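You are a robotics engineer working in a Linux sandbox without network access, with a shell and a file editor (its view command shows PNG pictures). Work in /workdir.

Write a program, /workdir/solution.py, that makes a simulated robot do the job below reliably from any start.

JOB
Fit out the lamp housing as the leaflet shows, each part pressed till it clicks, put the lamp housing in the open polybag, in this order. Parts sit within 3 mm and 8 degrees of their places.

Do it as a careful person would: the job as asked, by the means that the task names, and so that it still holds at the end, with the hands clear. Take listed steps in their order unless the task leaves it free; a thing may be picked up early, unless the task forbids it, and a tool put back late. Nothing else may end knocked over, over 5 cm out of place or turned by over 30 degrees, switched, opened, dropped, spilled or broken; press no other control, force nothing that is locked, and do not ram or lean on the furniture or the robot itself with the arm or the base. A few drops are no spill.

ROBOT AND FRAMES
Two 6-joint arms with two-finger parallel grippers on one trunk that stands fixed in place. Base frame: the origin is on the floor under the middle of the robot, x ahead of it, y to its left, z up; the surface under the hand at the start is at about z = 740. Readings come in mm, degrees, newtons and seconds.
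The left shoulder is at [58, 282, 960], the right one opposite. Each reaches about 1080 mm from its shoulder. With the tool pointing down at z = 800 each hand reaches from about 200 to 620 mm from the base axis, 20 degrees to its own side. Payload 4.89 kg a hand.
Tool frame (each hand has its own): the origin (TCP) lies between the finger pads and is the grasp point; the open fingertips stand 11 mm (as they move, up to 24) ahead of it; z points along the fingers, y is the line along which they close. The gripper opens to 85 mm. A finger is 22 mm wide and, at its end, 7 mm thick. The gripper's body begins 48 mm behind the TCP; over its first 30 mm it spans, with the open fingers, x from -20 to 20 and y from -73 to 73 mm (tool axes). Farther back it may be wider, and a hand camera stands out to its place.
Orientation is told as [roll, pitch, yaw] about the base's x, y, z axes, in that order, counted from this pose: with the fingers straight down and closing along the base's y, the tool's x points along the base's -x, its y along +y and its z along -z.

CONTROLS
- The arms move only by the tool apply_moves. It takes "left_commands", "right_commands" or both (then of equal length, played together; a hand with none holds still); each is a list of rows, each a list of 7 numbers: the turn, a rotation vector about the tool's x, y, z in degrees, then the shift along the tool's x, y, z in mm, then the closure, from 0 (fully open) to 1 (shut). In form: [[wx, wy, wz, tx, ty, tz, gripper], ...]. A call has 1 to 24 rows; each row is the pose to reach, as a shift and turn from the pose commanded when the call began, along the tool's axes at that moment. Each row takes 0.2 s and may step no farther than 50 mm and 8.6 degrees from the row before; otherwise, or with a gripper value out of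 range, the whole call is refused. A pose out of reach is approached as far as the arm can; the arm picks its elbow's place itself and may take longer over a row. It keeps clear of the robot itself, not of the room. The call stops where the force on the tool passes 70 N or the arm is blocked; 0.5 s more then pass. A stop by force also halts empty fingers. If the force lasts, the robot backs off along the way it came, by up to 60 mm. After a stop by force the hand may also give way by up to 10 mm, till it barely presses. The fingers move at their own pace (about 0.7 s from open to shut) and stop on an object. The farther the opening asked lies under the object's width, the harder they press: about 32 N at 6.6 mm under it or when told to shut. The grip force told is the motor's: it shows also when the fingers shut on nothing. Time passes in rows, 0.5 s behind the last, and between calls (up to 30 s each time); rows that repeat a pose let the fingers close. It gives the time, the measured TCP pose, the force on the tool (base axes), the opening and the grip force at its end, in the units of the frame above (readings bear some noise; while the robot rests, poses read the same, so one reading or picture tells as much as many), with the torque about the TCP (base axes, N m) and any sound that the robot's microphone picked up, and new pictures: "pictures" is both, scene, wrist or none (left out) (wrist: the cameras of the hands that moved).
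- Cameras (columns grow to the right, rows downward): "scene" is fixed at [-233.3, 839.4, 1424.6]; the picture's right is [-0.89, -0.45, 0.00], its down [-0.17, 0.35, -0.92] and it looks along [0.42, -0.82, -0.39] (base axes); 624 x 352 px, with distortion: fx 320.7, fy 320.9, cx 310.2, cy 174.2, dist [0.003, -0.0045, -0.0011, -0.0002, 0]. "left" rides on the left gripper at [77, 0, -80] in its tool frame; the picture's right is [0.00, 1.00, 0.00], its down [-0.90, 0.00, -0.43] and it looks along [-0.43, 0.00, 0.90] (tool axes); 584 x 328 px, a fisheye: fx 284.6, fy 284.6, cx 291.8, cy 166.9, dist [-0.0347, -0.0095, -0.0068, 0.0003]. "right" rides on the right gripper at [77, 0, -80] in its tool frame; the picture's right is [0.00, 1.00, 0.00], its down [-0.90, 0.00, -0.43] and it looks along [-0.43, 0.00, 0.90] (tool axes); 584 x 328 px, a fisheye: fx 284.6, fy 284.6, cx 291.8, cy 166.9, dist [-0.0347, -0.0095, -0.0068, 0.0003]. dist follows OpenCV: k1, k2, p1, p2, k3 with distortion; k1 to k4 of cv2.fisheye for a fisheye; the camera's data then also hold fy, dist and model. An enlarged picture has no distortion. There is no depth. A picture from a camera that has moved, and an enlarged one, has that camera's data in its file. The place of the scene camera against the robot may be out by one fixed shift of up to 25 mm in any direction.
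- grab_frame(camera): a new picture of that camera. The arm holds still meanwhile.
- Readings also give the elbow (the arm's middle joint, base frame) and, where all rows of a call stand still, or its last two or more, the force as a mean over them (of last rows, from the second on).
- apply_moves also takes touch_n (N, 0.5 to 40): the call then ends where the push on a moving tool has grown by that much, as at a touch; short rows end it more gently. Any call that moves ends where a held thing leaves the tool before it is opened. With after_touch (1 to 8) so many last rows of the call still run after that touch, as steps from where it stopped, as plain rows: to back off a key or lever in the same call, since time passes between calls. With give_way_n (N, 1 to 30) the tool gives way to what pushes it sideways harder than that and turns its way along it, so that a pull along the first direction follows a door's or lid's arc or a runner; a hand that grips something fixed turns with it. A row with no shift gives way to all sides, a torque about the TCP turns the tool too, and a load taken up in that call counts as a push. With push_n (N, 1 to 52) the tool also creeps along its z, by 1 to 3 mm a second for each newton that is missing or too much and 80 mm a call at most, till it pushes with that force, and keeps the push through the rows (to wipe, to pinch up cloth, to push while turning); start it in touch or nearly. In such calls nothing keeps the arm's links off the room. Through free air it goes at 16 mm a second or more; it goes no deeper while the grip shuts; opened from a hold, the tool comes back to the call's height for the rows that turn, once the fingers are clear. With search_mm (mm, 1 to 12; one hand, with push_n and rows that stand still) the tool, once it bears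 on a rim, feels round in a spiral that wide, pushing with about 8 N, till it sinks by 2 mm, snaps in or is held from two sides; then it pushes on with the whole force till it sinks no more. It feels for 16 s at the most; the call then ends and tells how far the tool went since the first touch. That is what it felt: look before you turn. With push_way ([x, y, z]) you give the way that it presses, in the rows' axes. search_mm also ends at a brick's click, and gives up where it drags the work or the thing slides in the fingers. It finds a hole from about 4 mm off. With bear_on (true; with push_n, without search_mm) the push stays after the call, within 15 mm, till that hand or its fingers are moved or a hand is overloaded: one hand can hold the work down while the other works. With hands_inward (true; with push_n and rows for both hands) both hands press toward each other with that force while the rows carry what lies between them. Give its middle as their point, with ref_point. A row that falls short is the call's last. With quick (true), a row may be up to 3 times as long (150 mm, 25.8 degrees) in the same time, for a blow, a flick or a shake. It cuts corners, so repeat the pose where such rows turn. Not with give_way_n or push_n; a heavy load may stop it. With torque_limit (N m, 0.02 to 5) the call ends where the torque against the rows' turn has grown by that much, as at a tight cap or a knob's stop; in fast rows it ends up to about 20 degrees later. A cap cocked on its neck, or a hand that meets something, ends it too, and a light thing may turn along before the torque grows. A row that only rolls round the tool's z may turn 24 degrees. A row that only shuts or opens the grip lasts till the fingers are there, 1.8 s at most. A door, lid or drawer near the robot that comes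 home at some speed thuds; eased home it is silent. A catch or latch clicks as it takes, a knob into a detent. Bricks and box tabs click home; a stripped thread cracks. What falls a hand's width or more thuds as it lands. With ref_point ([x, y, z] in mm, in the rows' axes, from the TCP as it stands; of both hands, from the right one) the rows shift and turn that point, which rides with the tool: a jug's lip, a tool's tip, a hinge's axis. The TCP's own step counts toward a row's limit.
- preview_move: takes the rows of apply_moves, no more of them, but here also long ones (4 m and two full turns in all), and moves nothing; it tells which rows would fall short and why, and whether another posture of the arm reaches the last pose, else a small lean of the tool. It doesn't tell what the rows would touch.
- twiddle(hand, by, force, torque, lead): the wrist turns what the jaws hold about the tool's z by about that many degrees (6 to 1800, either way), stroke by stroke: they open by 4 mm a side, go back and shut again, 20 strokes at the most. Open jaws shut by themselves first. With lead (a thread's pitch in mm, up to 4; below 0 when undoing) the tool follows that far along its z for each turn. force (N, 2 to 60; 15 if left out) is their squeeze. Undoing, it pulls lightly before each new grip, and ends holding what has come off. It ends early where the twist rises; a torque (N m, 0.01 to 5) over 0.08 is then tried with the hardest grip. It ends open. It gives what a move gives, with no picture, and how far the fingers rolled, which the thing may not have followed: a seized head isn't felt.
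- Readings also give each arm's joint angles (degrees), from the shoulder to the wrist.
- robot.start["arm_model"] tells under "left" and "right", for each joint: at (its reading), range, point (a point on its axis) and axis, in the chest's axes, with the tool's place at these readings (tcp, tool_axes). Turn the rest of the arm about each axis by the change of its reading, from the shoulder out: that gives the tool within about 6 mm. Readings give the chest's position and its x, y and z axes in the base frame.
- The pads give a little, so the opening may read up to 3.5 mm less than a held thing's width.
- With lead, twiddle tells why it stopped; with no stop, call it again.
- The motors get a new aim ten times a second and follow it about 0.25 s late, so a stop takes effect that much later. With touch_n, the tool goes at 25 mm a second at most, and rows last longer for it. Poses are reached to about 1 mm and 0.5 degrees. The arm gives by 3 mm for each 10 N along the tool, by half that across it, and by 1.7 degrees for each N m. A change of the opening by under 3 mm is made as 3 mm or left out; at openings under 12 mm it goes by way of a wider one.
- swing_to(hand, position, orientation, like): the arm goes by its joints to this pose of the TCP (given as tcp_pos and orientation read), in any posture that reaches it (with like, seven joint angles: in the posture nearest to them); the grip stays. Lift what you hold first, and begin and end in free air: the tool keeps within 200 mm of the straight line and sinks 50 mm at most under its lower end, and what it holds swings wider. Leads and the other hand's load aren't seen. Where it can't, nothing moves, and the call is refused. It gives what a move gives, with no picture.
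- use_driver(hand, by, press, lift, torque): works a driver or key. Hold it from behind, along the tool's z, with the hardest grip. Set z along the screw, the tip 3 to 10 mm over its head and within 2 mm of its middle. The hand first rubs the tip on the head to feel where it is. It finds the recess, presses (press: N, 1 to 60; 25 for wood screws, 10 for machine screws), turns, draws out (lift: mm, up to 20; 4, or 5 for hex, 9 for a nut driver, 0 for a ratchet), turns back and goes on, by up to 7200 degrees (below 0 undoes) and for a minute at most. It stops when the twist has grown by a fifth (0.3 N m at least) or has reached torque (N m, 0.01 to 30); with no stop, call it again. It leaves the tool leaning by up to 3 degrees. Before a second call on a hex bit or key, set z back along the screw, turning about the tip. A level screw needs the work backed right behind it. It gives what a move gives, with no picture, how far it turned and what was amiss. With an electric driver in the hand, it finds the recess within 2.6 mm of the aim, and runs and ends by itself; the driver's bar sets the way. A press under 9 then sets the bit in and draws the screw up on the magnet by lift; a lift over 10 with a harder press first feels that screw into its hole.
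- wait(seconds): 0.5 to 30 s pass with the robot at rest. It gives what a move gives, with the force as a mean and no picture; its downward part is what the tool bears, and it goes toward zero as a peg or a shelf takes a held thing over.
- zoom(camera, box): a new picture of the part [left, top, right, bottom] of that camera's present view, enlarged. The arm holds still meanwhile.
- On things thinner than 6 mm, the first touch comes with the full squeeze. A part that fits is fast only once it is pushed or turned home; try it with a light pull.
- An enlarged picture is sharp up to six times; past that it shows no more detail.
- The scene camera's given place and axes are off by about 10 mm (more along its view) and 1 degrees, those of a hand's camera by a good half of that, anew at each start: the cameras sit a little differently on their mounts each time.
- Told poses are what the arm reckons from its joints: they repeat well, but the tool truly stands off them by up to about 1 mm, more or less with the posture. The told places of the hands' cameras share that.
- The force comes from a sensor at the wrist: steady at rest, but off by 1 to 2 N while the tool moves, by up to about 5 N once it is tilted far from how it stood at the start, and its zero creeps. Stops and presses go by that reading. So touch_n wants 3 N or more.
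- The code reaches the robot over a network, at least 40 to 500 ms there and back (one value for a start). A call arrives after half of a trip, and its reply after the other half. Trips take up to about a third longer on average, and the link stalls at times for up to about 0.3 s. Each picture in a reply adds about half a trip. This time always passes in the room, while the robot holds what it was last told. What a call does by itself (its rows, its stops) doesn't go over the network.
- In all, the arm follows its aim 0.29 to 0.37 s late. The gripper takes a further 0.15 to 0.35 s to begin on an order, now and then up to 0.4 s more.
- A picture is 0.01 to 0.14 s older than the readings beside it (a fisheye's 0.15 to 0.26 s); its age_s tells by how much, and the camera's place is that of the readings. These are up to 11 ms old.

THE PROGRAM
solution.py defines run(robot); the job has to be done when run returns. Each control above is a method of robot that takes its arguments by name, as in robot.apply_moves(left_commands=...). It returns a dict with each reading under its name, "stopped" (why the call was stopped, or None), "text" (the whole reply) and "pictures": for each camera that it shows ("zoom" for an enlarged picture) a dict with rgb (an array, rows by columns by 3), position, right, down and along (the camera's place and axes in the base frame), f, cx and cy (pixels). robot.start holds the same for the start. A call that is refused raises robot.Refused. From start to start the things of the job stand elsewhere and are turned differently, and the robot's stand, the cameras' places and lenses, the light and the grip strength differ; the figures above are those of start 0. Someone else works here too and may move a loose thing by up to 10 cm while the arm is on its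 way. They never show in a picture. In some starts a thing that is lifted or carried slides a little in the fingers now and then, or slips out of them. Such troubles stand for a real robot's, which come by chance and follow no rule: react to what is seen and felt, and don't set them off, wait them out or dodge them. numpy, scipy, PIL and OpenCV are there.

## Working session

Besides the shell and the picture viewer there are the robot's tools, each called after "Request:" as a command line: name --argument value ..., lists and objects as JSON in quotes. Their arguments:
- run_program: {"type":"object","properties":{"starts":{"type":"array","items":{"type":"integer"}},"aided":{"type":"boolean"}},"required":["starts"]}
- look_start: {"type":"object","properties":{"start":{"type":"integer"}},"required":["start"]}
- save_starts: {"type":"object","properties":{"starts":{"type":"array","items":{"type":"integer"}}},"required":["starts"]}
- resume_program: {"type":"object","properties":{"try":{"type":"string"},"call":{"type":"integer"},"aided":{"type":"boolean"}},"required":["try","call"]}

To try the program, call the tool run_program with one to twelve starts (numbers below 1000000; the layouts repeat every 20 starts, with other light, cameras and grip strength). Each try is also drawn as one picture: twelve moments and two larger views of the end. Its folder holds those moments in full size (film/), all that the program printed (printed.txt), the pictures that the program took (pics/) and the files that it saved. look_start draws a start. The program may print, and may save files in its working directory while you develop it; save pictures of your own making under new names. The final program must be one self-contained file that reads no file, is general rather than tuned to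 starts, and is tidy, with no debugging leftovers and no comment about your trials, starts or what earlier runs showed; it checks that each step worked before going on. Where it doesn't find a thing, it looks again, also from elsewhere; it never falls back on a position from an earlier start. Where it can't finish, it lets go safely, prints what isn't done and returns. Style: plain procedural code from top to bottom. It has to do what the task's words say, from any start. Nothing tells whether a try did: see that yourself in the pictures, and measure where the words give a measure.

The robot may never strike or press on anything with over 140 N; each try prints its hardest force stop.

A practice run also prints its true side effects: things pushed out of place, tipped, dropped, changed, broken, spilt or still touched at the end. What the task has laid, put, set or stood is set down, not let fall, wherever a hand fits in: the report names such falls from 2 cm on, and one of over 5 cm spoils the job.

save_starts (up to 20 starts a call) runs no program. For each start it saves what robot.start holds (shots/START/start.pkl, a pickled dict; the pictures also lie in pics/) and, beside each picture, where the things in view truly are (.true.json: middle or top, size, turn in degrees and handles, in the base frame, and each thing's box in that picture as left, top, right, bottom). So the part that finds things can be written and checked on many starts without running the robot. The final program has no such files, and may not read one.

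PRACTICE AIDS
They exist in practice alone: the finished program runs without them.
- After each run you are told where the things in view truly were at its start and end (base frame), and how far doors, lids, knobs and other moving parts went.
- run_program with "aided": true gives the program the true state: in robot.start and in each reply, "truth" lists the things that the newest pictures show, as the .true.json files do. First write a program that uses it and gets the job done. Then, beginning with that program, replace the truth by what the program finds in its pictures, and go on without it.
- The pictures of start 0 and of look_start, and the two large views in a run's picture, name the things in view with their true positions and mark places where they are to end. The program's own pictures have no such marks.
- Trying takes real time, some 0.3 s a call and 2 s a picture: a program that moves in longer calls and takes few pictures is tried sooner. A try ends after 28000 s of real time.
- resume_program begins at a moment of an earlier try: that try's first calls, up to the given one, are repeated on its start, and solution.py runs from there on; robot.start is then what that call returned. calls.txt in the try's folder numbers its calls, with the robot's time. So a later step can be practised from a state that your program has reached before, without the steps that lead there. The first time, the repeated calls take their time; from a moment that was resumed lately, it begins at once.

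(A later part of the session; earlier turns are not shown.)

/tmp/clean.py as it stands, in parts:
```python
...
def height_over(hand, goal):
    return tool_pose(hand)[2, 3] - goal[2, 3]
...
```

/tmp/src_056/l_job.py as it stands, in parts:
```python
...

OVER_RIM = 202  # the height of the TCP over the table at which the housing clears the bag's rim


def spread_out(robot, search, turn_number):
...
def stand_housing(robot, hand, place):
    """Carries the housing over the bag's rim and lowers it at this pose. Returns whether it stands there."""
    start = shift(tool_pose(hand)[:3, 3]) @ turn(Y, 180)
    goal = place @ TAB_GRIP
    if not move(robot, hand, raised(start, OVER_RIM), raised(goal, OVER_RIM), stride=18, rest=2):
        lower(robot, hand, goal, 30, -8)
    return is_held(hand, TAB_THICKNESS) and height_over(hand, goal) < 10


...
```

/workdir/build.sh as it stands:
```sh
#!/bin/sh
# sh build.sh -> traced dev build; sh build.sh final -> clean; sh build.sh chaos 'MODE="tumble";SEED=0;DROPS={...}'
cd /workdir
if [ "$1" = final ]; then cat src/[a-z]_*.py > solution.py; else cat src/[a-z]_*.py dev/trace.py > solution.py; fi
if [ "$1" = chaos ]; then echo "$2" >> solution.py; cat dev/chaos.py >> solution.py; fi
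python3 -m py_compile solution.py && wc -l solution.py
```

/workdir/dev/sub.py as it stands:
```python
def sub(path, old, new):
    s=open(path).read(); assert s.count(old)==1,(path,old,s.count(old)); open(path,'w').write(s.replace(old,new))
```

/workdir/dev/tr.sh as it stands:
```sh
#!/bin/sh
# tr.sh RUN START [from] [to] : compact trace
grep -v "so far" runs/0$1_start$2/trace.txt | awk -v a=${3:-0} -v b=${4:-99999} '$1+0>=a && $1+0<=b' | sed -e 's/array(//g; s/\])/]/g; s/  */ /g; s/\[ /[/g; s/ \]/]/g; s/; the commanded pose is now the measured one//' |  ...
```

Request:
run_program --starts '[218,219,220,221,222,223,224,225,226,227,228,229]'

```text
start 218: the program ran to its end; ended at 695 s after 365 calls; force stops 0; side effects: none; picture: runs/058_start218/film.png
truly, at the start (base frame, mm): spring clip middle [545.0, 286.0, 745.0], turned -56.0 degrees; spring clip middle [759.0, 148.0, 747.0], turned -7.0 degrees; cable grommet middle [645.0, 284.0, 749.0], turned 16.0 degrees; terminal block middle [703.0, 315.0, 748.0], turned -79.0 degrees; terminal cover middle [518.0, -49.0, 751.0], turned -58.0 degrees; lamp driver middle [664.0, 131.0, 751.0], turned 103.0 degrees; lamp housing middle [662.0, -50.0, 802.0], turned -90.0 degrees; open polybag middle [662.0, -340.0, 779.0]
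truly, at the end (base frame, mm): spring clip middle [660.0, -413.0, 765.0], turned -89.0 degrees; spring clip middle [659.0, -259.0, 765.0], turned 90.0 degrees; cable grommet middle [659.0, -336.0, 783.0], turned 131.0 degrees; terminal block middle [625.0, -336.0, 789.0], turned -90.0 degrees; terminal cover middle [625.0, -336.0, 792.0], turned -90.0 degrees; lamp driver middle [692.0, -336.0, 792.0], turned -89.0 degrees; lamp housing middle [659.0, -336.0, 772.0], turned -90.0 degrees; open polybag middle [662.0, -340.0, 778.0]

start 219: the program ran to its end; ended at 761 s after 389 calls; force stops 0; side effects: none; picture: runs/058_start219/film.png
truly, at the start (base frame, mm): spring clip middle [491.0, 37.0, 747.0], turned -12.0 degrees; spring clip middle [672.0, 286.0, 747.0], turned 146.0 degrees; cable grommet middle [721.0, 125.0, 749.0], turned -177.0 degrees; terminal block middle [804.0, 388.0, 748.0], turned -42.0 degrees; terminal cover middle [660.0, 187.0, 751.0], turned -140.0 degrees; lamp driver middle [730.0, 286.0, 751.0], turned 92.0 degrees; lamp housing middle [662.0, 0.0, 802.0], turned -90.0 degrees; open polybag middle [662.0, -290.0, 779.0]
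truly, at the end (base frame, mm): spring clip middle [666.0, -209.0, 765.0], turned 89.0 degrees; spring clip middle [666.0, -363.0, 765.0], turned -90.0 degrees; cable grommet middle [666.0, -286.0, 783.0], turned -129.0 degrees; terminal block middle [632.0, -286.0, 789.0], turned 90.0 degrees; terminal cover middle [632.0, -286.0, 792.0], turned -90.0 degrees; lamp driver middle [699.0, -286.0, 792.0], turned -90.0 degrees; lamp housing middle [666.0, -286.0, 772.0], turned -90.0 degrees; open polybag middle [662.0, -290.0, 778.0]

start 220: the program ran to its end; ended at 732 s after 380 calls; force stops 0; side effects: none; picture: runs/058_start220/film.png
truly, at the start (base frame, mm): spring clip middle [637.0, 334.0, 747.0], turned -128.0 degrees; spring clip middle [560.0, 12.0, 747.0], turned -160.0 degrees; cable grommet middle [842.0, 174.0, 749.0], turned -3.0 degrees; terminal block middle [537.0, 101.0, 748.0], turned 16.0 degrees; terminal cover middle [748.0, 328.0, 751.0], turned 179.0 degrees; lamp driver middle [784.0, 206.0, 751.0], turned -82.0 degrees; lamp housing middle [712.0, 0.0, 802.0], turned -90.0 degrees; open polybag middle [712.0, -290.0, 779.0]
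truly, at the end (base frame, mm): spring clip middle [714.0, -364.0, 765.0], turned -90.0 degrees; spring clip middle [714.0, -210.0, 765.0], turned 89.0 degrees; cable grommet middle [714.0, -287.0, 783.0], turned 76.0 degrees; terminal block middle [680.0, -286.0, 789.0], turned 90.0 degrees; terminal cover middle [680.0, -286.0, 792.0], turned 90.0 degrees; lamp driver middle [747.0, -287.0, 792.0], turned -90.0 degrees; lamp housing middle [714.0, -287.0, 772.0], turned -90.0 degrees; open polybag middle [712.0, -290.0, 778.0]

start 221: the program ran to its end; ended at 956 s after 460 calls; force stops 0; side effects: none; picture: runs/058_start221/film.png
truly, at the start (base frame, mm): spring clip middle [902.0, 322.0, 747.0], turned 16.0 degrees; spring clip middle [632.0, 4.0, 747.0], turned -157.0 degrees; terminal block middle [833.0, 240.0, 748.0], turned 48.0 degrees; terminal cover middle [871.0, 53.0, 751.0], turned -121.0 degrees; lamp driver middle [939.0, 137.0, 751.0], turned 124.0 degrees; lamp housing middle [762.0, -100.0, 802.0], turned -90.0 degrees; open polybag middle [762.0, -390.0, 779.0]
truly, at the end (base frame, mm): spring clip middle [763.0, -310.0, 765.0], turned 89.0 degrees; spring clip middle [763.0, -464.0, 765.0], turned -89.0 degrees; cable grommet middle [763.0, -387.0, 783.0], turned -123.0 degrees; terminal block middle [729.0, -387.0, 789.0], turned 90.0 degrees; terminal cover middle [729.0, -387.0, 792.0], turned -90.0 degrees; lamp driver middle [796.0, -387.0, 792.0], turned -90.0 degrees; lamp housing middle [763.0, -387.0, 772.0], turned -90.0 degrees; open polybag middle [762.0, -390.0, 778.0]

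start 222: the program ran to its end; ended at 670 s after 329 calls; force stops 0; side effects: none; picture: runs/058_start222/film.png
truly, at the start (base frame, mm): spring clip middle [614.0, 205.0, 747.0], turned -99.0 degrees; spring clip middle [461.0, 227.0, 747.0], turned -113.0 degrees; cable grommet middle [682.0, 386.0, 749.0], turned 147.0 degrees; terminal block middle [479.0, 98.0, 748.0], turned 4.0 degrees; terminal cover middle [573.0, 473.0, 751.0], turned 172.0 degrees; lamp driver middle [689.0, 229.0, 751.0], turned -91.0 degrees; lamp housing middle [612.0, 50.0, 802.0], turned -90.0 degrees; open polybag middle [612.0, -240.0, 779.0]
truly, at the end (base frame, mm): spring clip middle [612.0, -314.0, 765.0], turned -89.0 degrees; spring clip middle [611.0, -160.0, 765.0], turned 90.0 degrees; cable grommet middle [612.0, -237.0, 783.0], turned -74.0 degrees; terminal block middle [578.0, -237.0, 789.0], turned 90.0 degrees; terminal cover middle [578.0, -237.0, 792.0], turned -89.0 degrees; lamp driver middle [645.0, -237.0, 792.0], turned -90.0 degrees; lamp housing middle [612.0, -237.0, 772.0], turned -90.0 degrees; open polybag middle [612.0, -240.0, 778.0]

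start 223: the program ran to its end; ended at 1002 s after 483 calls; force stops 0; side effects: none; picture: runs/058_start223/film.png
truly, at the start (base frame, mm): spring clip middle [596.0, 356.0, 755.0], turned -171.0 degrees; spring clip middle [746.0, 266.0, 747.0], turned 132.0 degrees; cable grommet middle [574.0, 410.0, 749.0], turned -34.0 degrees; terminal block middle [545.0, 188.0, 748.0], turned 8.0 degrees; terminal cover middle [750.0, 200.0, 751.0], turned 38.0 degrees; lamp driver middle [681.0, 441.0, 751.0], turned 153.0 degrees; lamp housing middle [712.0, 50.0, 802.0], turned -90.0 degrees; open polybag middle [712.0, -240.0, 779.0]
truly, at the end (base frame, mm): spring clip middle [719.0, -319.0, 765.0], turned -90.0 degrees; spring clip middle [718.0, -165.0, 765.0], turned 90.0 degrees; cable grommet middle [719.0, -242.0, 783.0], turned 16.0 degrees; terminal block middle [685.0, -242.0, 789.0], turned -90.0 degrees; terminal cover middle [685.0, -242.0, 792.0], turned 91.0 degrees; lamp driver middle [752.0, -242.0, 792.0], turned -90.0 degrees; lamp housing middle [719.0, -242.0, 772.0], turned -90.0 degrees; open polybag middle [712.0, -240.0, 778.0]

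start 224: the program ran to its end; ended at 905 s after 420 calls; force stops 0; side effects: none; picture: runs/058_start224/film.png
truly, at the start (base frame, mm): spring clip middle [619.0, 307.0, 755.0], turned 153.0 degrees; spring clip middle [699.0, 328.0, 747.0], turned 15.0 degrees; cable grommet middle [893.0, 392.0, 749.0], turned -12.0 degrees; terminal block middle [590.0, 125.0, 748.0], turned -136.0 degrees; terminal cover middle [725.0, 411.0, 751.0], turned -28.0 degrees; lamp driver middle [714.0, 225.0, 751.0], turned 151.0 degrees; lamp housing middle [712.0, 50.0, 802.0], turned -90.0 degrees; open polybag middle [712.0, -240.0, 779.0]
truly, at the end (base frame, mm): spring clip middle [714.0, -314.0, 765.0], turned -88.0 degrees; spring clip middle [714.0, -160.0, 765.0], turned 90.0 degrees; cable grommet middle [714.0, -237.0, 783.0], turned 56.0 degrees; terminal block middle [680.0, -237.0, 789.0], turned -90.0 degrees; terminal cover middle [680.0, -237.0, 792.0], turned -90.0 degrees; lamp driver middle [747.0, -237.0, 792.0], turned -90.0 degrees; lamp housing middle [714.0, -237.0, 772.0], turned -90.0 degrees; open polybag middle [712.0, -240.0, 778.0]

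start 225: the program ran to its end; ended at 700 s after 346 calls; force stops 0; side effects: none; picture: runs/058_start225/film.png
truly, at the start (base frame, mm): spring clip middle [387.0, 367.0, 747.0], turned 2.0 degrees; spring clip middle [793.0, 390.0, 747.0], turned 36.0 degrees; cable grommet middle [658.0, 229.0, 749.0], turned 75.0 degrees; terminal block middle [659.0, 425.0, 748.0], turned 8.0 degrees; terminal cover middle [601.0, 290.0, 751.0], turned -168.0 degrees; lamp driver middle [408.0, 113.0, 751.0], turned -30.0 degrees; lamp housing middle [562.0, 100.0, 802.0], turned -90.0 degrees; open polybag middle [562.0, -190.0, 779.0]
truly, at the end (base frame, mm): spring clip middle [560.0, -111.0, 765.0], turned 90.0 degrees; spring clip middle [560.0, -266.0, 765.0], turned -90.0 degrees; cable grommet middle [560.0, -188.0, 783.0], turned 172.0 degrees; terminal block middle [526.0, -188.0, 789.0], turned -90.0 degrees; terminal cover middle [526.0, -188.0, 792.0], turned 90.0 degrees; lamp driver middle [593.0, -189.0, 792.0], turned -90.0 degrees; lamp housing middle [560.0, -188.0, 772.0], turned -90.0 degrees; open polybag middle [562.0, -190.0, 778.0]

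start 226: the program ran to its end; ended at 637 s after 334 calls; force stops 0; side effects: none; picture: runs/058_start226/film.png
truly, at the start (base frame, mm): spring clip middle [876.0, 76.0, 747.0], turned -75.0 degrees; spring clip middle [766.0, 134.0, 747.0], turned -88.0 degrees; cable grommet middle [531.0, 83.0, 749.0], turned -95.0 degrees; terminal block middle [757.0, 91.0, 748.0], turned 8.0 degrees; terminal cover middle [707.0, 327.0, 751.0], turned 157.0 degrees; lamp driver middle [557.0, 6.0, 751.0], turned -55.0 degrees; lamp housing middle [712.0, -50.0, 802.0], turned -90.0 degrees; open polybag middle [712.0, -340.0, 779.0]
truly, at the end (base frame, mm): spring clip middle [709.0, -417.0, 765.0], turned -90.0 degrees; spring clip middle [709.0, -263.0, 765.0], turned 90.0 degrees; cable grommet middle [709.0, -340.0, 783.0], turned -56.0 degrees; terminal block middle [675.0, -340.0, 789.0], turned -90.0 degrees; terminal cover middle [675.0, -340.0, 792.0], turned 90.0 degrees; lamp driver middle [742.0, -340.0, 792.0], turned -90.0 degrees; lamp housing middle [709.0, -340.0, 772.0], turned -90.0 degrees; open polybag middle [712.0, -340.0, 778.0]

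start 227: the program ran to its end; ended at 736 s after 385 calls; force stops 0; side effects: none; picture: runs/058_start227/film.png
truly, at the start (base frame, mm): spring clip middle [677.0, 437.0, 747.0], turned -104.0 degrees; spring clip middle [781.0, 193.0, 747.0], turned 69.0 degrees; cable grommet middle [769.0, 236.0, 749.0], turned 3.0 degrees; terminal block middle [584.0, 34.0, 748.0], turned -179.0 degrees; terminal cover middle [747.0, 372.0, 751.0], turned 93.0 degrees; lamp driver middle [837.0, 92.0, 751.0], turned 91.0 degrees; lamp housing middle [712.0, 50.0, 802.0], turned -90.0 degrees; open polybag middle [712.0, -240.0, 779.0]
truly, at the end (base frame, mm): spring clip middle [713.0, -315.0, 765.0], turned -90.0 degrees; spring clip middle [714.0, -161.0, 765.0], turned 90.0 degrees; cable grommet middle [713.0, -238.0, 783.0], turned -7.0 degrees; terminal block middle [679.0, -238.0, 789.0], turned -90.0 degrees; terminal cover middle [679.0, -238.0, 792.0], turned 90.0 degrees; lamp driver middle [746.0, -238.0, 792.0], turned -90.0 degrees; lamp housing middle [713.0, -238.0, 772.0], turned -90.0 degrees; open polybag middle [712.0, -240.0, 778.0]

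start 228: the program ran to its end; ended at 640 s after 331 calls; force stops 0; side effects: none; picture: runs/058_start228/film.png
truly, at the start (base frame, mm): spring clip middle [498.0, 319.0, 747.0], turned 147.0 degrees; spring clip middle [669.0, 187.0, 747.0], turned 70.0 degrees; cable grommet middle [582.0, 258.0, 749.0], turned 36.0 degrees; terminal block middle [713.0, 238.0, 748.0], turned -12.0 degrees; terminal cover middle [831.0, 290.0, 751.0], turned 52.0 degrees; lamp driver middle [487.0, 36.0, 751.0], turned 77.0 degrees; lamp housing middle [612.0, -50.0, 802.0], turned -90.0 degrees; open polybag middle [612.0, -340.0, 779.0]
truly, at the end (base frame, mm): spring clip middle [613.0, -414.0, 765.0], turned -89.0 degrees; spring clip middle [613.0, -260.0, 765.0], turned 90.0 degrees; cable grommet middle [613.0, -337.0, 783.0], turned 57.0 degrees; terminal block middle [579.0, -337.0, 789.0], turned -89.0 degrees; terminal cover middle [579.0, -337.0, 792.0], turned 90.0 degrees; lamp driver middle [646.0, -337.0, 792.0], turned -90.0 degrees; lamp housing middle [613.0, -337.0, 772.0], turned -90.0 degrees; open polybag middle [612.0, -340.0, 778.0]

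start 229: the program ran to its end; ended at 727 s after 362 calls; force stops 0; side effects: none; picture: runs/058_start229/film.png
truly, at the start (base frame, mm): spring clip middle [719.0, 360.0, 747.0], turned -45.0 degrees; spring clip middle [614.0, 388.0, 747.0], turned -87.0 degrees; cable grommet middle [842.0, 223.0, 749.0], turned -176.0 degrees; terminal block middle [803.0, 171.0, 748.0], turned -21.0 degrees; terminal cover middle [536.0, 271.0, 751.0], turned -57.0 degrees; lamp driver middle [651.0, 186.0, 751.0], turned 39.0 degrees; lamp housing middle [712.0, 50.0, 802.0], turned -90.0 degrees; open polybag middle [712.0, -240.0, 779.0]
truly, at the end (base frame, mm): spring clip middle [718.0, -162.0, 765.0], turned 89.0 degrees; spring clip middle [717.0, -316.0, 765.0], turned -90.0 degrees; cable grommet middle [717.0, -239.0, 783.0], turned -52.0 degrees; terminal block middle [683.0, -239.0, 789.0], turned 90.0 degrees; terminal cover middle [683.0, -239.0, 792.0], turned -90.0 degrees; lamp driver middle [750.0, -239.0, 792.0], turned -90.0 degrees; lamp housing middle [717.0, -239.0, 772.0], turned -90.0 degrees; open polybag middle [712.0, -240.0, 778.0]
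```

```bash
cd /workdir; python3 dev/t42.py 58 2>&1 | cut -c1-260
```

```text
058:218
058:219
058:220 slip:clip(r185,z63,t4)
058:221 moved:grommet NO VIEWPOINT NO PLAN SPREAD
058:222
058:223 slip:clip(r224,z62,t3) slip:grommet(r216,z40,t8)
058:224 moved:clip slip:clip(r169,z29,t9) search housing
058:225
058:226
058:227
058:228
058:229
```

```bash
cd /workdir; grep -A22 -m1 "pose grommet" runs/058_start221/trace.txt | sed -e 's/array(//g; s/  */ /g' | cut -c1-170; echo == 224; grep -B7 -A12 -m1 "search housing" runs/058_start224/trace.txt | sed -e 's/array(//g; s/  */ /g' | cut -c1-200
```

```text
 372.1 pose grommet right 0.92 ([866.7, -59.4, 749.3]), [ 0., 0., 100.]), -20) views [42, 43, 44] call 168
 372.1 plan right cost 0.0 close x tilt 0 open +10 SEAT 0
 379.3 NOT THERE view 45
 379.3 TAKE FAILED o 28.5 grip N 0.0 missed [0. 0. 0.] call 171
 382.3 housing True [ 0.3 -0.6] -0.3 views [46, 47]
 385.1 deck clear view 48
 387.8 housing True [ 0. -0.3] 0.1 views [50]
 391.2 deck clear view 51
 423.1 NO VIEWPOINT ('right', [ 833.7, -100.8, 747. ]), 220, 0, 56, True)
 426.0 housing True [-0.2 0.1] -0.0 views [61]
 430.7 deck clear view 62
 445.3 pose grommet right 0.83 ([ 839.8, -148. , 749. ]), [100., 0., 0.]), -15) views [64, 65, 66] call 212
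 445.3 NO PLAN
 445.3 SPREAD [ 840. -148.] view 66 right width 22 cost -0.68 at [ 845. -152.] to [746. 104.]
 465.1 take o 18.9 grip N 35.2 missed [ 0.2 0. -0.1] call 219
 481.9 lower [ 0.1 -0.1 -1.8] F [0.2, 0.3, 1.4] touch
 503.7 pose grommet right 0.91 ([743.1, 104.8, 749. ]), [100., -0., -0.]), -1) views [68, 69, 70] call 234
 503.7 plan left cost 6.1 close y tilt 42 open +10 roll 85 to [746. 229.] next left
 526.5 pose grommet left 0.91 ([744. , 104.9, 749. ]), [100., -0., 0.]), 0) views [72, 73, 74] call 243
 526.5 plan left cost 4.1 close y tilt 42 open +10 roll 85 to [746. 229.] next left
 544.2 take o 17.9 grip N 35.1 missed [ 0.2 -0. -0.2] call 251
 554.7 lower [-0.2 0.3 0.6] F [3.5, 0.5, 2.0] touch
 575.3 pose grommet left 0.93 ([748.5, 228.1, 749.3]), [ -0., -0., 100.]), -59) views [77, 78, 79] call 264
== 224
 753.2 ! left [745.5 48.8 835.7] F [-2.9, 1.4, 17.4] o 66.0 ['heard: snap']
 754.5 press [ 0.2 -0.1 0. ] F [0.0, 2.1, 9.0]
 772.5 housing True [-0.7 0.6] -0.1 views [73, 74]
 776.3 bag 0.84 [ 714.2 -237. ] -1 view 75
 810.6 lower [-0.2 0.1 10.7] F [0.6, -0.4, -2.1] touch
 828.4 lower [0.4 0.5 9.7] F [0.8, -0.1, -1.6] touch
 834.1 CARRY FAILED
 851.3 search housing True [712. 51.6 801.8] tilt 0.4 yaw 0.0 views 76
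 857.0 bag 0.85 [ 713.3 -237.6] -1 view 80
 892.2 lower [ 0.4 0.4 -0.3] F [0.8, -0.5, -2.0] touch
 898.2 carried
 898.2 housing True [0.2 1.1] -0.1 views [81]
 900.9 bag 0.68 [ 710.2 -235.9] 0 view 82
 905.0 END cpu 59 calls 420
```

```bash
cd /workdir; python3 - <<'E'
import sys; sys.path.insert(0,'dev')
from sub import sub
sub('src/l_job.py','''height_over(hand, goal) < 10
''','''height_over(hand, goal) < TAB_SLIDE
''')
sub('src/l_job.py','''clears the bag's rim
''','''clears the bag's rim
TAB_SLIDE = 19  # how far the tab can slide down between the fingers and still be held
''')
E
sh build.sh
```

```text
1800 solution.py
```

Request:
run_program --starts '[230,231,232,233,234,235,236,237,238,239,240,241]'

```text
start 230: the program ran to its end; ended at 788 s after 405 calls; force stops 0; side effects: none; picture: runs/059_start230/film.png
truly, at the start (base frame, mm): spring clip middle [857.0, 65.0, 747.0], turned -165.0 degrees; spring clip middle [572.0, 307.0, 748.0], turned 36.0 degrees; cable grommet middle [773.0, 322.0, 749.0], turned 28.0 degrees; terminal block middle [656.0, 363.0, 748.0], turned -87.0 degrees; terminal cover middle [766.0, 184.0, 751.0], turned -106.0 degrees; lamp driver middle [557.0, 103.0, 751.0], turned 78.0 degrees; lamp housing middle [712.0, 0.0, 802.0], turned -90.0 degrees; open polybag middle [712.0, -290.0, 779.0]
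truly, at the end (base frame, mm): spring clip middle [710.0, -364.0, 765.0], turned -89.0 degrees; spring clip middle [710.0, -210.0, 765.0], turned 90.0 degrees; cable grommet middle [710.0, -287.0, 783.0], turned 169.0 degrees; terminal block middle [676.0, -287.0, 788.0], turned -91.0 degrees; terminal cover middle [676.0, -287.0, 791.0], turned -91.0 degrees; lamp driver middle [743.0, -287.0, 792.0], turned -90.0 degrees; lamp housing middle [710.0, -287.0, 772.0], turned -90.0 degrees; open polybag middle [712.0, -290.0, 778.0]

start 231: the program ran to its end; ended at 831 s after 369 calls; force stops 0; side effects: none; picture: runs/059_start231/film.png
truly, at the start (base frame, mm): spring clip middle [711.0, 401.0, 747.0], turned 14.0 degrees; spring clip middle [563.0, 389.0, 743.0], turned -83.0 degrees; cable grommet middle [747.0, 320.0, 749.0], turned 126.0 degrees; terminal block middle [544.0, 448.0, 748.0], turned 152.0 degrees; terminal cover middle [724.0, 258.0, 751.0], turned -166.0 degrees; lamp driver middle [763.0, 523.0, 751.0], turned -27.0 degrees; lamp housing middle [712.0, 100.0, 802.0], turned -90.0 degrees; open polybag middle [712.0, -190.0, 779.0]
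truly, at the end (base frame, mm): spring clip middle [720.0, -115.0, 765.0], turned 90.0 degrees; spring clip middle [719.0, -269.0, 765.0], turned -90.0 degrees; cable grommet middle [720.0, -192.0, 783.0], turned -159.0 degrees; terminal block middle [686.0, -192.0, 789.0], turned 90.0 degrees; terminal cover middle [686.0, -192.0, 792.0], turned -90.0 degrees; lamp driver middle [753.0, -192.0, 792.0], turned -90.0 degrees; lamp housing middle [720.0, -192.0, 772.0], turned -90.0 degrees; open polybag middle [712.0, -190.0, 778.0]

start 232: the program ran to its end; ended at 745 s after 361 calls; force stops 0; side effects: none; picture: runs/059_start232/film.png
truly, at the start (base frame, mm): spring clip middle [716.0, 443.0, 747.0], turned -87.0 degrees; spring clip middle [374.0, 306.0, 747.0], turned 178.0 degrees; cable grommet middle [554.0, 214.0, 749.0], turned 139.0 degrees; terminal block middle [636.0, 207.0, 748.0], turned 136.0 degrees; terminal cover middle [617.0, 313.0, 751.0], turned -146.0 degrees; lamp driver middle [558.0, 463.0, 751.0], turned 95.0 degrees; lamp housing middle [562.0, 50.0, 802.0], turned -90.0 degrees; open polybag middle [562.0, -240.0, 779.0]
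truly, at the end (base frame, mm): spring clip middle [565.0, -161.0, 765.0], turned 90.0 degrees; spring clip middle [565.0, -315.0, 765.0], turned -90.0 degrees; cable grommet middle [565.0, -238.0, 783.0], turned -81.0 degrees; terminal block middle [531.0, -238.0, 789.0], turned 90.0 degrees; terminal cover middle [531.0, -238.0, 792.0], turned -90.0 degrees; lamp driver middle [598.0, -238.0, 792.0], turned -90.0 degrees; lamp housing middle [565.0, -238.0, 772.0], turned -90.0 degrees; open polybag middle [562.0, -240.0, 778.0]

start 233: the program ran to its end; ended at 637 s after 336 calls; force stops 0; side effects: none; picture: runs/059_start233/film.png
truly, at the start (base frame, mm): spring clip middle [612.0, 384.0, 747.0], turned -113.0 degrees; spring clip middle [642.0, 210.0, 747.0], turned -16.0 degrees; cable grommet middle [433.0, 214.0, 749.0], turned -65.0 degrees; terminal block middle [499.0, 13.0, 748.0], turned -40.0 degrees; terminal cover middle [629.0, 318.0, 751.0], turned 102.0 degrees; lamp driver middle [723.0, 199.0, 751.0], turned -161.0 degrees; lamp housing middle [612.0, 50.0, 802.0], turned -90.0 degrees; open polybag middle [612.0, -240.0, 779.0]
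truly, at the end (base frame, mm): spring clip middle [611.0, -313.0, 765.0], turned -90.0 degrees; spring clip middle [611.0, -159.0, 765.0], turned 90.0 degrees; cable grommet middle [611.0, -236.0, 783.0], turned -39.0 degrees; terminal block middle [577.0, -236.0, 789.0], turned -90.0 degrees; terminal cover middle [577.0, -236.0, 792.0], turned 91.0 degrees; lamp driver middle [644.0, -236.0, 792.0], turned -90.0 degrees; lamp housing middle [611.0, -236.0, 772.0], turned -90.0 degrees; open polybag middle [612.0, -240.0, 778.0]

start 234: the program ran to its end; ended at 813 s after 399 calls; force stops 0; side effects: none; picture: runs/059_start234/film.png
truly, at the start (base frame, mm): spring clip middle [865.0, 58.0, 747.0], turned -43.0 degrees; spring clip middle [539.0, 235.0, 745.0], turned 131.0 degrees; cable grommet middle [892.0, 158.0, 749.0], turned 9.0 degrees; terminal block middle [615.0, 39.0, 748.0], turned -36.0 degrees; terminal cover middle [677.0, 85.0, 751.0], turned 143.0 degrees; lamp driver middle [755.0, 142.0, 751.0], turned -76.0 degrees; lamp housing middle [662.0, -100.0, 802.0], turned -90.0 degrees; open polybag middle [662.0, -390.0, 779.0]
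truly, at the end (base frame, mm): spring clip middle [662.0, -309.0, 765.0], turned 89.0 degrees; spring clip middle [661.0, -463.0, 765.0], turned -90.0 degrees; cable grommet middle [661.0, -386.0, 783.0], turned 115.0 degrees; terminal block middle [627.0, -386.0, 789.0], turned -90.0 degrees; terminal cover middle [627.0, -386.0, 792.0], turned -90.0 degrees; lamp driver middle [694.0, -387.0, 792.0], turned -90.0 degrees; lamp housing middle [661.0, -386.0, 772.0], turned -90.0 degrees; open polybag middle [662.0, -390.0, 778.0]

start 235: the program ran to its end; ended at 1060 s after 528 calls; force stops 0; side effects: none; picture: runs/059_start235/film.png
truly, at the start (base frame, mm): spring clip middle [581.0, 344.0, 755.0], turned 159.0 degrees; spring clip middle [568.0, 505.0, 747.0], turned 0.0 degrees; cable grommet middle [877.0, 221.0, 749.0], turned -176.0 degrees; terminal block middle [839.0, 417.0, 748.0], turned -173.0 degrees; terminal cover middle [716.0, 464.0, 751.0], turned 124.0 degrees; lamp driver middle [847.0, 8.0, 751.0], turned 84.0 degrees; lamp housing middle [712.0, 100.0, 802.0], turned -90.0 degrees; open polybag middle [712.0, -190.0, 779.0]
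truly, at the end (base frame, mm): spring clip middle [715.0, -109.0, 765.0], turned 90.0 degrees; spring clip middle [715.0, -263.0, 765.0], turned -90.0 degrees; cable grommet middle [715.0, -186.0, 783.0], turned -78.0 degrees; terminal block middle [681.0, -186.0, 789.0], turned -90.0 degrees; terminal cover middle [681.0, -186.0, 792.0], turned 90.0 degrees; lamp driver middle [748.0, -186.0, 792.0], turned -90.0 degrees; lamp housing middle [715.0, -186.0, 772.0], turned -90.0 degrees; open polybag middle [712.0, -190.0, 778.0]

start 236: the program ran to its end; ended at 749 s after 367 calls; force stops 0; side effects: none; picture: runs/059_start236/film.png
truly, at the start (base frame, mm): spring clip middle [639.0, 313.0, 747.0], turned -18.0 degrees; spring clip middle [678.0, 257.0, 747.0], turned -157.0 degrees; cable grommet middle [640.0, 106.0, 749.0], turned -129.0 degrees; terminal block middle [521.0, 71.0, 748.0], turned 137.0 degrees; terminal cover middle [779.0, 365.0, 751.0], turned 121.0 degrees; lamp driver middle [699.0, 405.0, 751.0], turned -157.0 degrees; lamp housing middle [662.0, -50.0, 802.0], turned -90.0 degrees; open polybag middle [662.0, -340.0, 779.0]
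truly, at the end (base frame, mm): spring clip middle [659.0, -412.0, 765.0], turned -89.0 degrees; spring clip middle [660.0, -258.0, 765.0], turned 90.0 degrees; cable grommet middle [659.0, -335.0, 783.0], turned -82.0 degrees; terminal block middle [625.0, -335.0, 789.0], turned 90.0 degrees; terminal cover middle [625.0, -335.0, 792.0], turned 90.0 degrees; lamp driver middle [692.0, -336.0, 792.0], turned -90.0 degrees; lamp housing middle [659.0, -335.0, 772.0], turned -90.0 degrees; open polybag middle [662.0, -340.0, 778.0]

start 237: the program ran to its end; ended at 747 s after 389 calls; force stops 0; side effects: none; picture: runs/059_start237/film.png
truly, at the start (base frame, mm): spring clip middle [490.0, 112.0, 751.0], turned 126.0 degrees; spring clip middle [759.0, 174.0, 747.0], turned -47.0 degrees; cable grommet middle [452.0, -125.0, 749.0], turned 59.0 degrees; terminal block middle [671.0, 155.0, 748.0], turned -112.0 degrees; terminal cover middle [793.0, 291.0, 751.0], turned 4.0 degrees; lamp driver middle [697.0, 67.0, 751.0], turned -32.0 degrees; lamp housing middle [612.0, -100.0, 802.0], turned -90.0 degrees; open polybag middle [612.0, -390.0, 779.0]
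truly, at the end (base frame, mm): spring clip middle [611.0, -463.0, 765.0], turned -90.0 degrees; spring clip middle [611.0, -309.0, 765.0], turned 90.0 degrees; cable grommet middle [611.0, -386.0, 783.0], turned 71.0 degrees; terminal block middle [577.0, -386.0, 789.0], turned -90.0 degrees; terminal cover middle [577.0, -386.0, 792.0], turned -90.0 degrees; lamp driver middle [644.0, -386.0, 792.0], turned -90.0 degrees; lamp housing middle [611.0, -386.0, 772.0], turned -90.0 degrees; open polybag middle [612.0, -390.0, 778.0]

start 238: the program ran to its end; ended at 956 s after 467 calls; force stops 0; side effects: none; picture: runs/059_start238/film.png
truly, at the start (base frame, mm): spring clip middle [545.0, 286.0, 745.0], turned -56.0 degrees; spring clip middle [759.0, 148.0, 747.0], turned -7.0 degrees; cable grommet middle [645.0, 284.0, 749.0], turned 16.0 degrees; terminal block middle [703.0, 315.0, 748.0], turned -79.0 degrees; terminal cover middle [518.0, -49.0, 751.0], turned -58.0 degrees; lamp driver middle [664.0, 131.0, 751.0], turned 103.0 degrees; lamp housing middle [662.0, -50.0, 802.0], turned -90.0 degrees; open polybag middle [662.0, -340.0, 779.0]
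truly, at the end (base frame, mm): spring clip middle [660.0, -414.0, 765.0], turned -91.0 degrees; spring clip middle [661.0, -260.0, 765.0], turned 89.0 degrees; cable grommet middle [660.0, -337.0, 783.0], turned 168.0 degrees; terminal block middle [626.0, -337.0, 789.0], turned -90.0 degrees; terminal cover middle [626.0, -337.0, 792.0], turned -90.0 degrees; lamp driver middle [693.0, -337.0, 792.0], turned -90.0 degrees; lamp housing middle [660.0, -337.0, 772.0], turned -90.0 degrees; open polybag middle [662.0, -340.0, 778.0]

start 239: the program ran to its end; ended at 899 s after 440 calls; force stops 0; side effects: none; picture: runs/059_start239/film.png
truly, at the start (base frame, mm): spring clip middle [491.0, 37.0, 747.0], turned -12.0 degrees; spring clip middle [672.0, 286.0, 747.0], turned 146.0 degrees; cable grommet middle [721.0, 125.0, 749.0], turned -177.0 degrees; terminal block middle [804.0, 388.0, 748.0], turned -42.0 degrees; terminal cover middle [660.0, 187.0, 751.0], turned -140.0 degrees; lamp driver middle [730.0, 286.0, 751.0], turned 92.0 degrees; lamp housing middle [662.0, 0.0, 802.0], turned -90.0 degrees; open polybag middle [662.0, -290.0, 779.0]
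truly, at the end (base frame, mm): spring clip middle [666.0, -365.0, 765.0], turned -90.0 degrees; spring clip middle [666.0, -211.0, 765.0], turned 89.0 degrees; cable grommet middle [666.0, -288.0, 783.0], turned -27.0 degrees; terminal block middle [632.0, -288.0, 789.0], turned -90.0 degrees; terminal cover middle [632.0, -288.0, 792.0], turned -90.0 degrees; lamp driver middle [699.0, -288.0, 792.0], turned -90.0 degrees; lamp housing middle [666.0, -288.0, 772.0], turned -90.0 degrees; open polybag middle [662.0, -290.0, 778.0]

start 240: the program ran to its end; ended at 720 s after 368 calls; force stops 0; side effects: none; picture: runs/059_start240/film.png
truly, at the start (base frame, mm): spring clip middle [637.0, 334.0, 747.0], turned -128.0 degrees; spring clip middle [560.0, 12.0, 747.0], turned -160.0 degrees; cable grommet middle [842.0, 173.0, 749.0], turned -3.0 degrees; terminal block middle [537.0, 101.0, 748.0], turned 16.0 degrees; terminal cover middle [748.0, 328.0, 751.0], turned 179.0 degrees; lamp driver middle [784.0, 206.0, 751.0], turned -82.0 degrees; lamp housing middle [712.0, 0.0, 802.0], turned -90.0 degrees; open polybag middle [712.0, -290.0, 779.0]
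truly, at the end (base frame, mm): spring clip middle [710.0, -365.0, 765.0], turned -90.0 degrees; spring clip middle [710.0, -211.0, 765.0], turned 90.0 degrees; cable grommet middle [710.0, -288.0, 783.0], turned 95.0 degrees; terminal block middle [676.0, -288.0, 789.0], turned 90.0 degrees; terminal cover middle [676.0, -288.0, 792.0], turned 90.0 degrees; lamp driver middle [743.0, -288.0, 792.0], turned -90.0 degrees; lamp housing middle [710.0, -288.0, 772.0], turned -90.0 degrees; open polybag middle [712.0, -290.0, 778.0]

start 241: the program ran to its end; ended at 894 s after 489 calls; force stops 0; side effects: none; picture: runs/059_start241/film.png
truly, at the start (base frame, mm): spring clip middle [902.0, 322.0, 747.0], turned 16.0 degrees; spring clip middle [632.0, 4.0, 747.0], turned -157.0 degrees; terminal block middle [833.0, 240.0, 748.0], turned 48.0 degrees; terminal cover middle [871.0, 53.0, 751.0], turned -121.0 degrees; lamp driver middle [939.0, 137.0, 751.0], turned 124.0 degrees; lamp housing middle [762.0, -100.0, 802.0], turned -90.0 degrees; open polybag middle [762.0, -390.0, 779.0]
truly, at the end (base frame, mm): spring clip middle [767.0, -309.0, 765.0], turned 91.0 degrees; spring clip middle [767.0, -463.0, 765.0], turned -89.0 degrees; cable grommet middle [767.0, -386.0, 783.0], turned 54.0 degrees; terminal block middle [733.0, -386.0, 789.0], turned -90.0 degrees; terminal cover middle [733.0, -386.0, 792.0], turned -90.0 degrees; lamp driver middle [800.0, -386.0, 792.0], turned -91.0 degrees; lamp housing middle [767.0, -386.0, 772.0], turned -90.0 degrees; open polybag middle [762.0, -390.0, 778.0]
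```

```bash
cd /workdir; python3 dev/t42.py 59 2>&1 | cut -c1-260
```

```text
059:230
059:231 slip:clip(r346,z30,t72)
059:232
059:233
059:234 moved:block
059:235 pressfail:clip slip:clip(r190,z73,t64) slip:clip(r195,z89,t2)
059:236 moved:block
059:237 moved:cover shift5
059:238
059:239 moved:clip
059:240
059:241 moved:block slip:block(r246,z129,t5)
```

```bash
cd /workdir; W=190 sh dev/tr.sh 59 235 90 620 | grep -vE "deck clear" | head -48; echo == 238;  W=150 sh dev/tr.sh 59 238 90 620 | grep -E "pose|plan|RISK|SPREAD" | head -30
```

```text
 114.8 pose clip left 0.93 ([570. , 504.1, 746.9], [0., 100., -0.], 49) views [19, 20, 21] call 50
 114.8 plan left cost 4.0 close x tilt 0 open +10 roll 50 to [722. 305.] next left
 134.6 take o 40.4 grip N 39.6 missed [-0.7 0. 0.4] call 58
 [0.8 -0.2 1.6] 
 165.5 pose clip left 0.91 ([721.6, 307.6, 744.1], [-0., 0., 100.], 52) views [24, 25, 26] call 71
 165.5 plan left cost 0.0 close y tilt 23 open +10 SEAT 0
 182.8 take o 13.6 grip N 39.9 missed [0. 0. -0.2] call 79
 186.3 housing True [0.2 -0.2] -0.4 views [28]
 [-0.3 -0.3 7.5] 8N [0.8 -0.2 7.4] 6N [-0.9 -0.6 7.3] 3N [0.5 0.4 2.4] 5N
 242.2 PRESS FAILED [1. -0. -1.3] F [-2.8, 0.7, 17.1]
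 244.2 SEAT FAILED
 247.0 ! left [719. 290.7 813.1] F [1.2, 0.0, 0.1] o 0.0 ['heard: thud', 'stopped in row 10 (left hand): the held thing left the tool']
 254.5 housing True [0.4 -3.2] 0.2 views [29, 30]
 278.3 pose clip right 0.90 ([681.3, 274.1, 743.3], [-19., 0., -98.], -93) views [33, 34, 35] call 138
 278.3 plan left cost 7.1 close y tilt 34 open +10 roll 108 to [722. 355.] next left
 302.8 pose clip left 0.91 ([681.3, 273.7, 743.3], [-19., 0., -98.], -93) views [37, 38, 39] call 147
 302.8 plan left cost 5.1 close y tilt 34 open +10 roll 108 to [722. 355.] next left
 325.3 take o 13.6 grip N 39.7 missed [-0.6 0. 0.6] call 156
 [0.2 -0.3 -1.4] 
 355.9 pose clip left 0.92 ([726.6, 345.9, 744.1], [0., 0., 100.], 117) views [42, 43, 44] call 169
 355.9 plan left cost 0.1 close y tilt 24 open +10 SEAT 0
 376.2 take o 13.6 grip N 40.3 missed [0. -0. 0.1] call 177
 378.1 ! left [723.8 295.3 829.6] F [1.0, -0.6, 0.1] o 0.0 ['stopped in row 4 (left hand): the held thing left the tool']
 378.1 SEAT FAILED
 385.3 housing True [0.1 0.3] -0.1 views [46, 47]
 391.5 housing True [0. 0.1] 0.0 views [49]
 395.9 housing True [0. -0.2] 0.0 views [52]
 414.5 pose clip left 0.85 ([580.1, 344. , 754.9], [-0., 100., 0.], -152) views [55, 56, 57] call 203
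 414.5 plan left cost 4.5 close x tilt 0 open +10 roll 50 to [747. 280.] next left
 435.3 take o 40.4 grip N 39.6 missed [0.5 0. -0.] call 211
 [-0.3 0.4 0.3] 
 465.3 pose clip left 0.89 ([750.7, 280.8, 744.1], [-0., -0., 100.], -61) views [60, 61, 62] call 224
 465.3 plan left cost 0.5 close y tilt 23 open +10 SEAT 0
 485.6 take o 13.6 grip N 39.6 missed [-0.5 0. 0.5] call 232
 492.7 housing True [-0.1 0.7] -0.1 views [64]
 [-0. -0.2 0.2] 3N
 513.5 ! left [712.6 191.4 809.9] F [-5.6, 1.6, 15.3] o 13.6 ['heard: snap']
 514.8 press [0.1 -0. -1.3] F [-2.5, 0.0, 6.0]
 534.8 pose clip left 0.91 ([709.1, 332.4, 743.3], [-19., 0., -98.], 96) views [66, 67, 68] call 260
 534.8 plan left cost 4.0 close y tilt 50 open +10 roll 108 to [772. 280.] next left
 556.4 take o 13.6 grip N 39.6 missed [-0. -0. -0.3] call 269
 [0.3 -0.4 -0.9] 
 587.2 pose clip left 0.92 ([772. , 287.7, 744.1], [0., -0., 100.], -85) views [71, 72, 73] call 282
 587.2 plan left cost 0.0 close y tilt 24 open +10 SEAT 1
 607.8 take o 13.6 grip N 39.8 missed [0.5 0. -0.2] call 290
 613.6 housing True [0.4 -1.1] 0.2 views [75]
== 238
 113.8 pose clip left 0.91 ([759.4, 146.9, 746.9], [-0., 100., -0.], 41) views [19, 20, 21] call 50
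 113.8 plan left cost 4.0 close x tilt 0 open +10 roll 50 to [698. 230.] next left
 165.3 pose clip left 0.92 ([696.7, 232.1, 744.1], [-0., 0., 100.], 44) views [24, 25, 26] call 71
 165.3 plan left cost 0.0 close y tilt 23 open +10 SEAT 0
 232.1 pose clip left 0.87 ([544.8, 284.3, 742.9], [-10., -19., -98.], -67) views [30, 31, 32] call 107
 232.1 plan left cost 16.3 close y tilt 22 open +10 roll 0 to [698. 230.] next left
 281.0 pose clip left 0.87 ([697.9, 230.7, 743.3], [-19., 0., -98.], -67) views [35, 36, 37] call 128
 281.0 plan left cost 4.0 close y tilt 50 open +10 roll 108 to [748. 105.] next right
 337.9 pose clip right 0.91 ([745.5, 108.7, 744.1], [-0., 0., 100.], -39) views [40, 41, 42] call 151
 337.9 plan right cost 0.0 close y tilt 23 open +10 SEAT 1
 422.0 pose grommet left 0.93 ([644.3, 283.7, 749.3], [-0., -0., 100.], -64) views [47, 48, 49] call 189
 422.0 plan left cost 0.0 close x tilt 0 open +10 SEAT 0
 499.8 pose block left 0.97 ([702.9, 314.5, 748.], [0., 0., 100.], 101) views [53, 54, 55] call 229
 499.8 plan left cost 0.0 close x tilt 0 open +10 SEAT 0
```

```bash
cd /workdir; W=260 sh dev/tr.sh 59 238 400 2000 | head -40
```

```text
 422.0 pose grommet left 0.93 ([644.3, 283.7, 749.3], [-0., -0., 100.], -64) views [47, 48, 49] call 189
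 422.0 plan left cost 0.0 close x tilt 0 open +10 SEAT 0
 445.3 take o 17.7 grip N 34.8 missed [-0.2 0. 0.] call 198
 453.1 housing True [-1. -0.] -0.4 views [51]
 [0.1 -0.4 0.7] 4N
 478.8 ! left [662.6 -49.9 835.5] F [-2.9, 5.0, 21.5] o 17.7 ['heard: snap']
 480.1 press [0.4 -0.3 -0.6] F [0.5, 2.0, 9.9]
 499.8 pose block left 0.97 ([702.9, 314.5, 748.], [0., 0., 100.], 101) views [53, 54, 55] call 229
 499.8 plan left cost 0.0 close x tilt 0 open +10 SEAT 0
 516.8 take o 30.1 grip N 35.2 missed [-0.1 0. 0.4] call 237
 521.6 housing True [0. -0.3] 0.1 views [57]
 [0.4 0. 4.] 8N [0.9 0.3 3.7] 10N [-0.3 0. 6.3] 4N [-0.2 0.5 6.1] 4N [-0.2 -0.7 6.2] 4N [0.7 -0.1 4.1] 3N
 595.0 ! left [628.4 -50.1 842.7] F [-4.4, 3.7, 17.5] o 30.1 ['heard: snap']
 596.3 press [0.4 -0.1 2.7] F [-1.5, 1.5, 9.0]
 621.4 pose cover right 0.31 ([518.4, -49.2, 751.], [0., 0., 100.], 123) views [59, 60, 61] call 299
 626.0 housing True [2.3 0.4] 0.4 views [62, 63]
 628.5 deck clear view 64
 643.5 pose cover right 0.96 ([548.1, 2.6, 751.], [0., 0., 100.], 135) views [66, 67, 68] call 312
 643.5 plan right cost 12.5 close y tilt 0 open +10 roll 0 to [748. 105.] next left
 659.8 take o 31.6 grip N 34.6 missed [0. 0. -0.1] call 320
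 [0. 0.4 -0.4] 
 702.0 pose cover left 0.98 ([747.1, 104.7, 751.], [0., 0., 100.], 135) views [71, 72, 73] call 335
 702.0 plan left cost 0.0 close x tilt 0 open +10 SEAT 0
 718.8 take o 41.5 grip N 34.8 missed [-0.2 0. -0.4] call 343
 722.7 housing True [-1.6 -0.5] -0.9 views [75]
 [0.4 0. 1.2] 5N
 751.6 ! left [629. -49.5 840.6] F [-2.0, 5.5, 18.1] o 41.5 ['heard: snap']
 752.9 press [0.2 0.3 0.1] F [0.8, 1.9, 7.8]
 771.5 pose driver left 0.98 ([663.5, 130.2, 751.], [0., 0., 100.], 102) views [77, 78, 79] call 375
 771.5 plan left cost 0.0 close x tilt 0 open +10 SEAT 0
 789.0 take o 66.0 grip N 34.6 missed [-0.3 0. -0.1] call 383
 806.1 housing True [0.5 -0.4] -0.5 views [81, 82]
 [0.3 -0.1 4.1] 9N [1.2 0. 4.1] 8N [-1. 0.3 6.5] 5N [0.3 0.8 4.] 9N [-0.3 -0.4 6.7] 5N [0.8 0.8 6.8] 4N
 887.4 ! left [696.2 -49.5 838.5] F [-3.3, -0.5, 16.4] o 66.0 ['heard: snap']
 888.7 press [0.6 1.2 3.1] F [-1.3, 0.5, 8.6]
 905.9 housing True [1.6 1.9] 0.5 views [83, 84]
 909.7 bag 0.82 [661.1 -337.4] 0 view 85
 [-0.2 0.6 -0.4] 
 950.3 carried
 950.3 housing True [0.2 0.6] 0.1 views [86]
```

```bash
cd /workdir; head -40 dev/chaos.py | cut -c1-200; sh build.sh chaos 'MODE="tumble";SEED=11;DROPS=dict(clip=4,grommet=1,block=1,cover=1,driver=1)'
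```

```text
# ======== dev chaos: drop parts on purpose
CHAOS={'left':dict(DROPS),'rng':None}
@wrap('take')
def _(old,robot,way):
    ok=old(robot,way)
    if CHAOS['rng'] is None: CHAOS['rng']=np.random.default_rng(int(abs(robot.start['left_tcp_pos'][0])*10+robot.start['right_tcp_pos'][2]*10)+SEED)
    CHAOS['armed']=ok and CHAOS['left'].get(way.get('kind'),0)>0 and 'seat' in way; CHAOS['way']=way
    return ok
@wrap('travel')
def _(old,robot,hand,goal,rest=1):
    if not (CHAOS.get('armed') and hand in loads): return old(robot,hand,goal,rest)
    CHAOS['armed']=False; way=CHAOS['way']; rng=CHAOS['rng']; CHAOS['left'][way['kind']]-=1
    if MODE=='tumble':
        P=tool_pose(hand); Q=P@turn(Y,rng.choice([-1,1])*rng.uniform(30,50))
        if spare_reach(hand,Q)<0: Q=P@inv(inv(P)@Q)
        move(robot,hand,shift(0,0,rng.uniform(30,60))@P); move(robot,hand,shift(0,0,tool_pose(hand)[2,3]-P[2,3])@Q)
    elif MODE=='cluster':
        n=bench['parts'][rng.integers(len(bench['parts']))]; edge=map_points()[grown(n['inside'],7)&~grown(n['inside'],5)]; e=edge[rng.integers(len(edge))]
        P=tool_pose(hand); c=apply(P,loads[hand].mean(0)); low=apply(P,np.vstack([loads[hand],gripper_points(85)]))[:,2].min()
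        old(robot,hand,shift(e[:2]-c[:2],n['floor']+26-low)@P,2); say('CHAOS beside',min(n['misfits'],key=n['misfits'].get),n['middle'][:2].round())
    elif MODE=='deck':
        P=goal; c=apply(P,loads[hand].mean(0)); a=rng.uniform(0,6.28); e=things['housing'][:2,3]+65*rng.random()**.5*np.array([np.cos(a),np.sin(a)])
        old(robot,hand,shift(e-c[:2],10)@P,2); P=tool_pose(hand); low=apply(P,np.vstack([loads[hand],gripper_points(85)]))[:,2].min(); move(robot,hand,shift(0,0,things['housing'][2,3]+27-low)@P)
    else:
        old(robot,hand,shift(*rng.uniform(-40,40,2),rng.uniform(0,15))@goal,rest)
    set_jaws(robot,hand,85); set_jaws(robot,hand,0); say('CHAOS drop',way['kind'],tool_pose(hand)[:3,3]); return 'left the tool'
1829 solution.py
```

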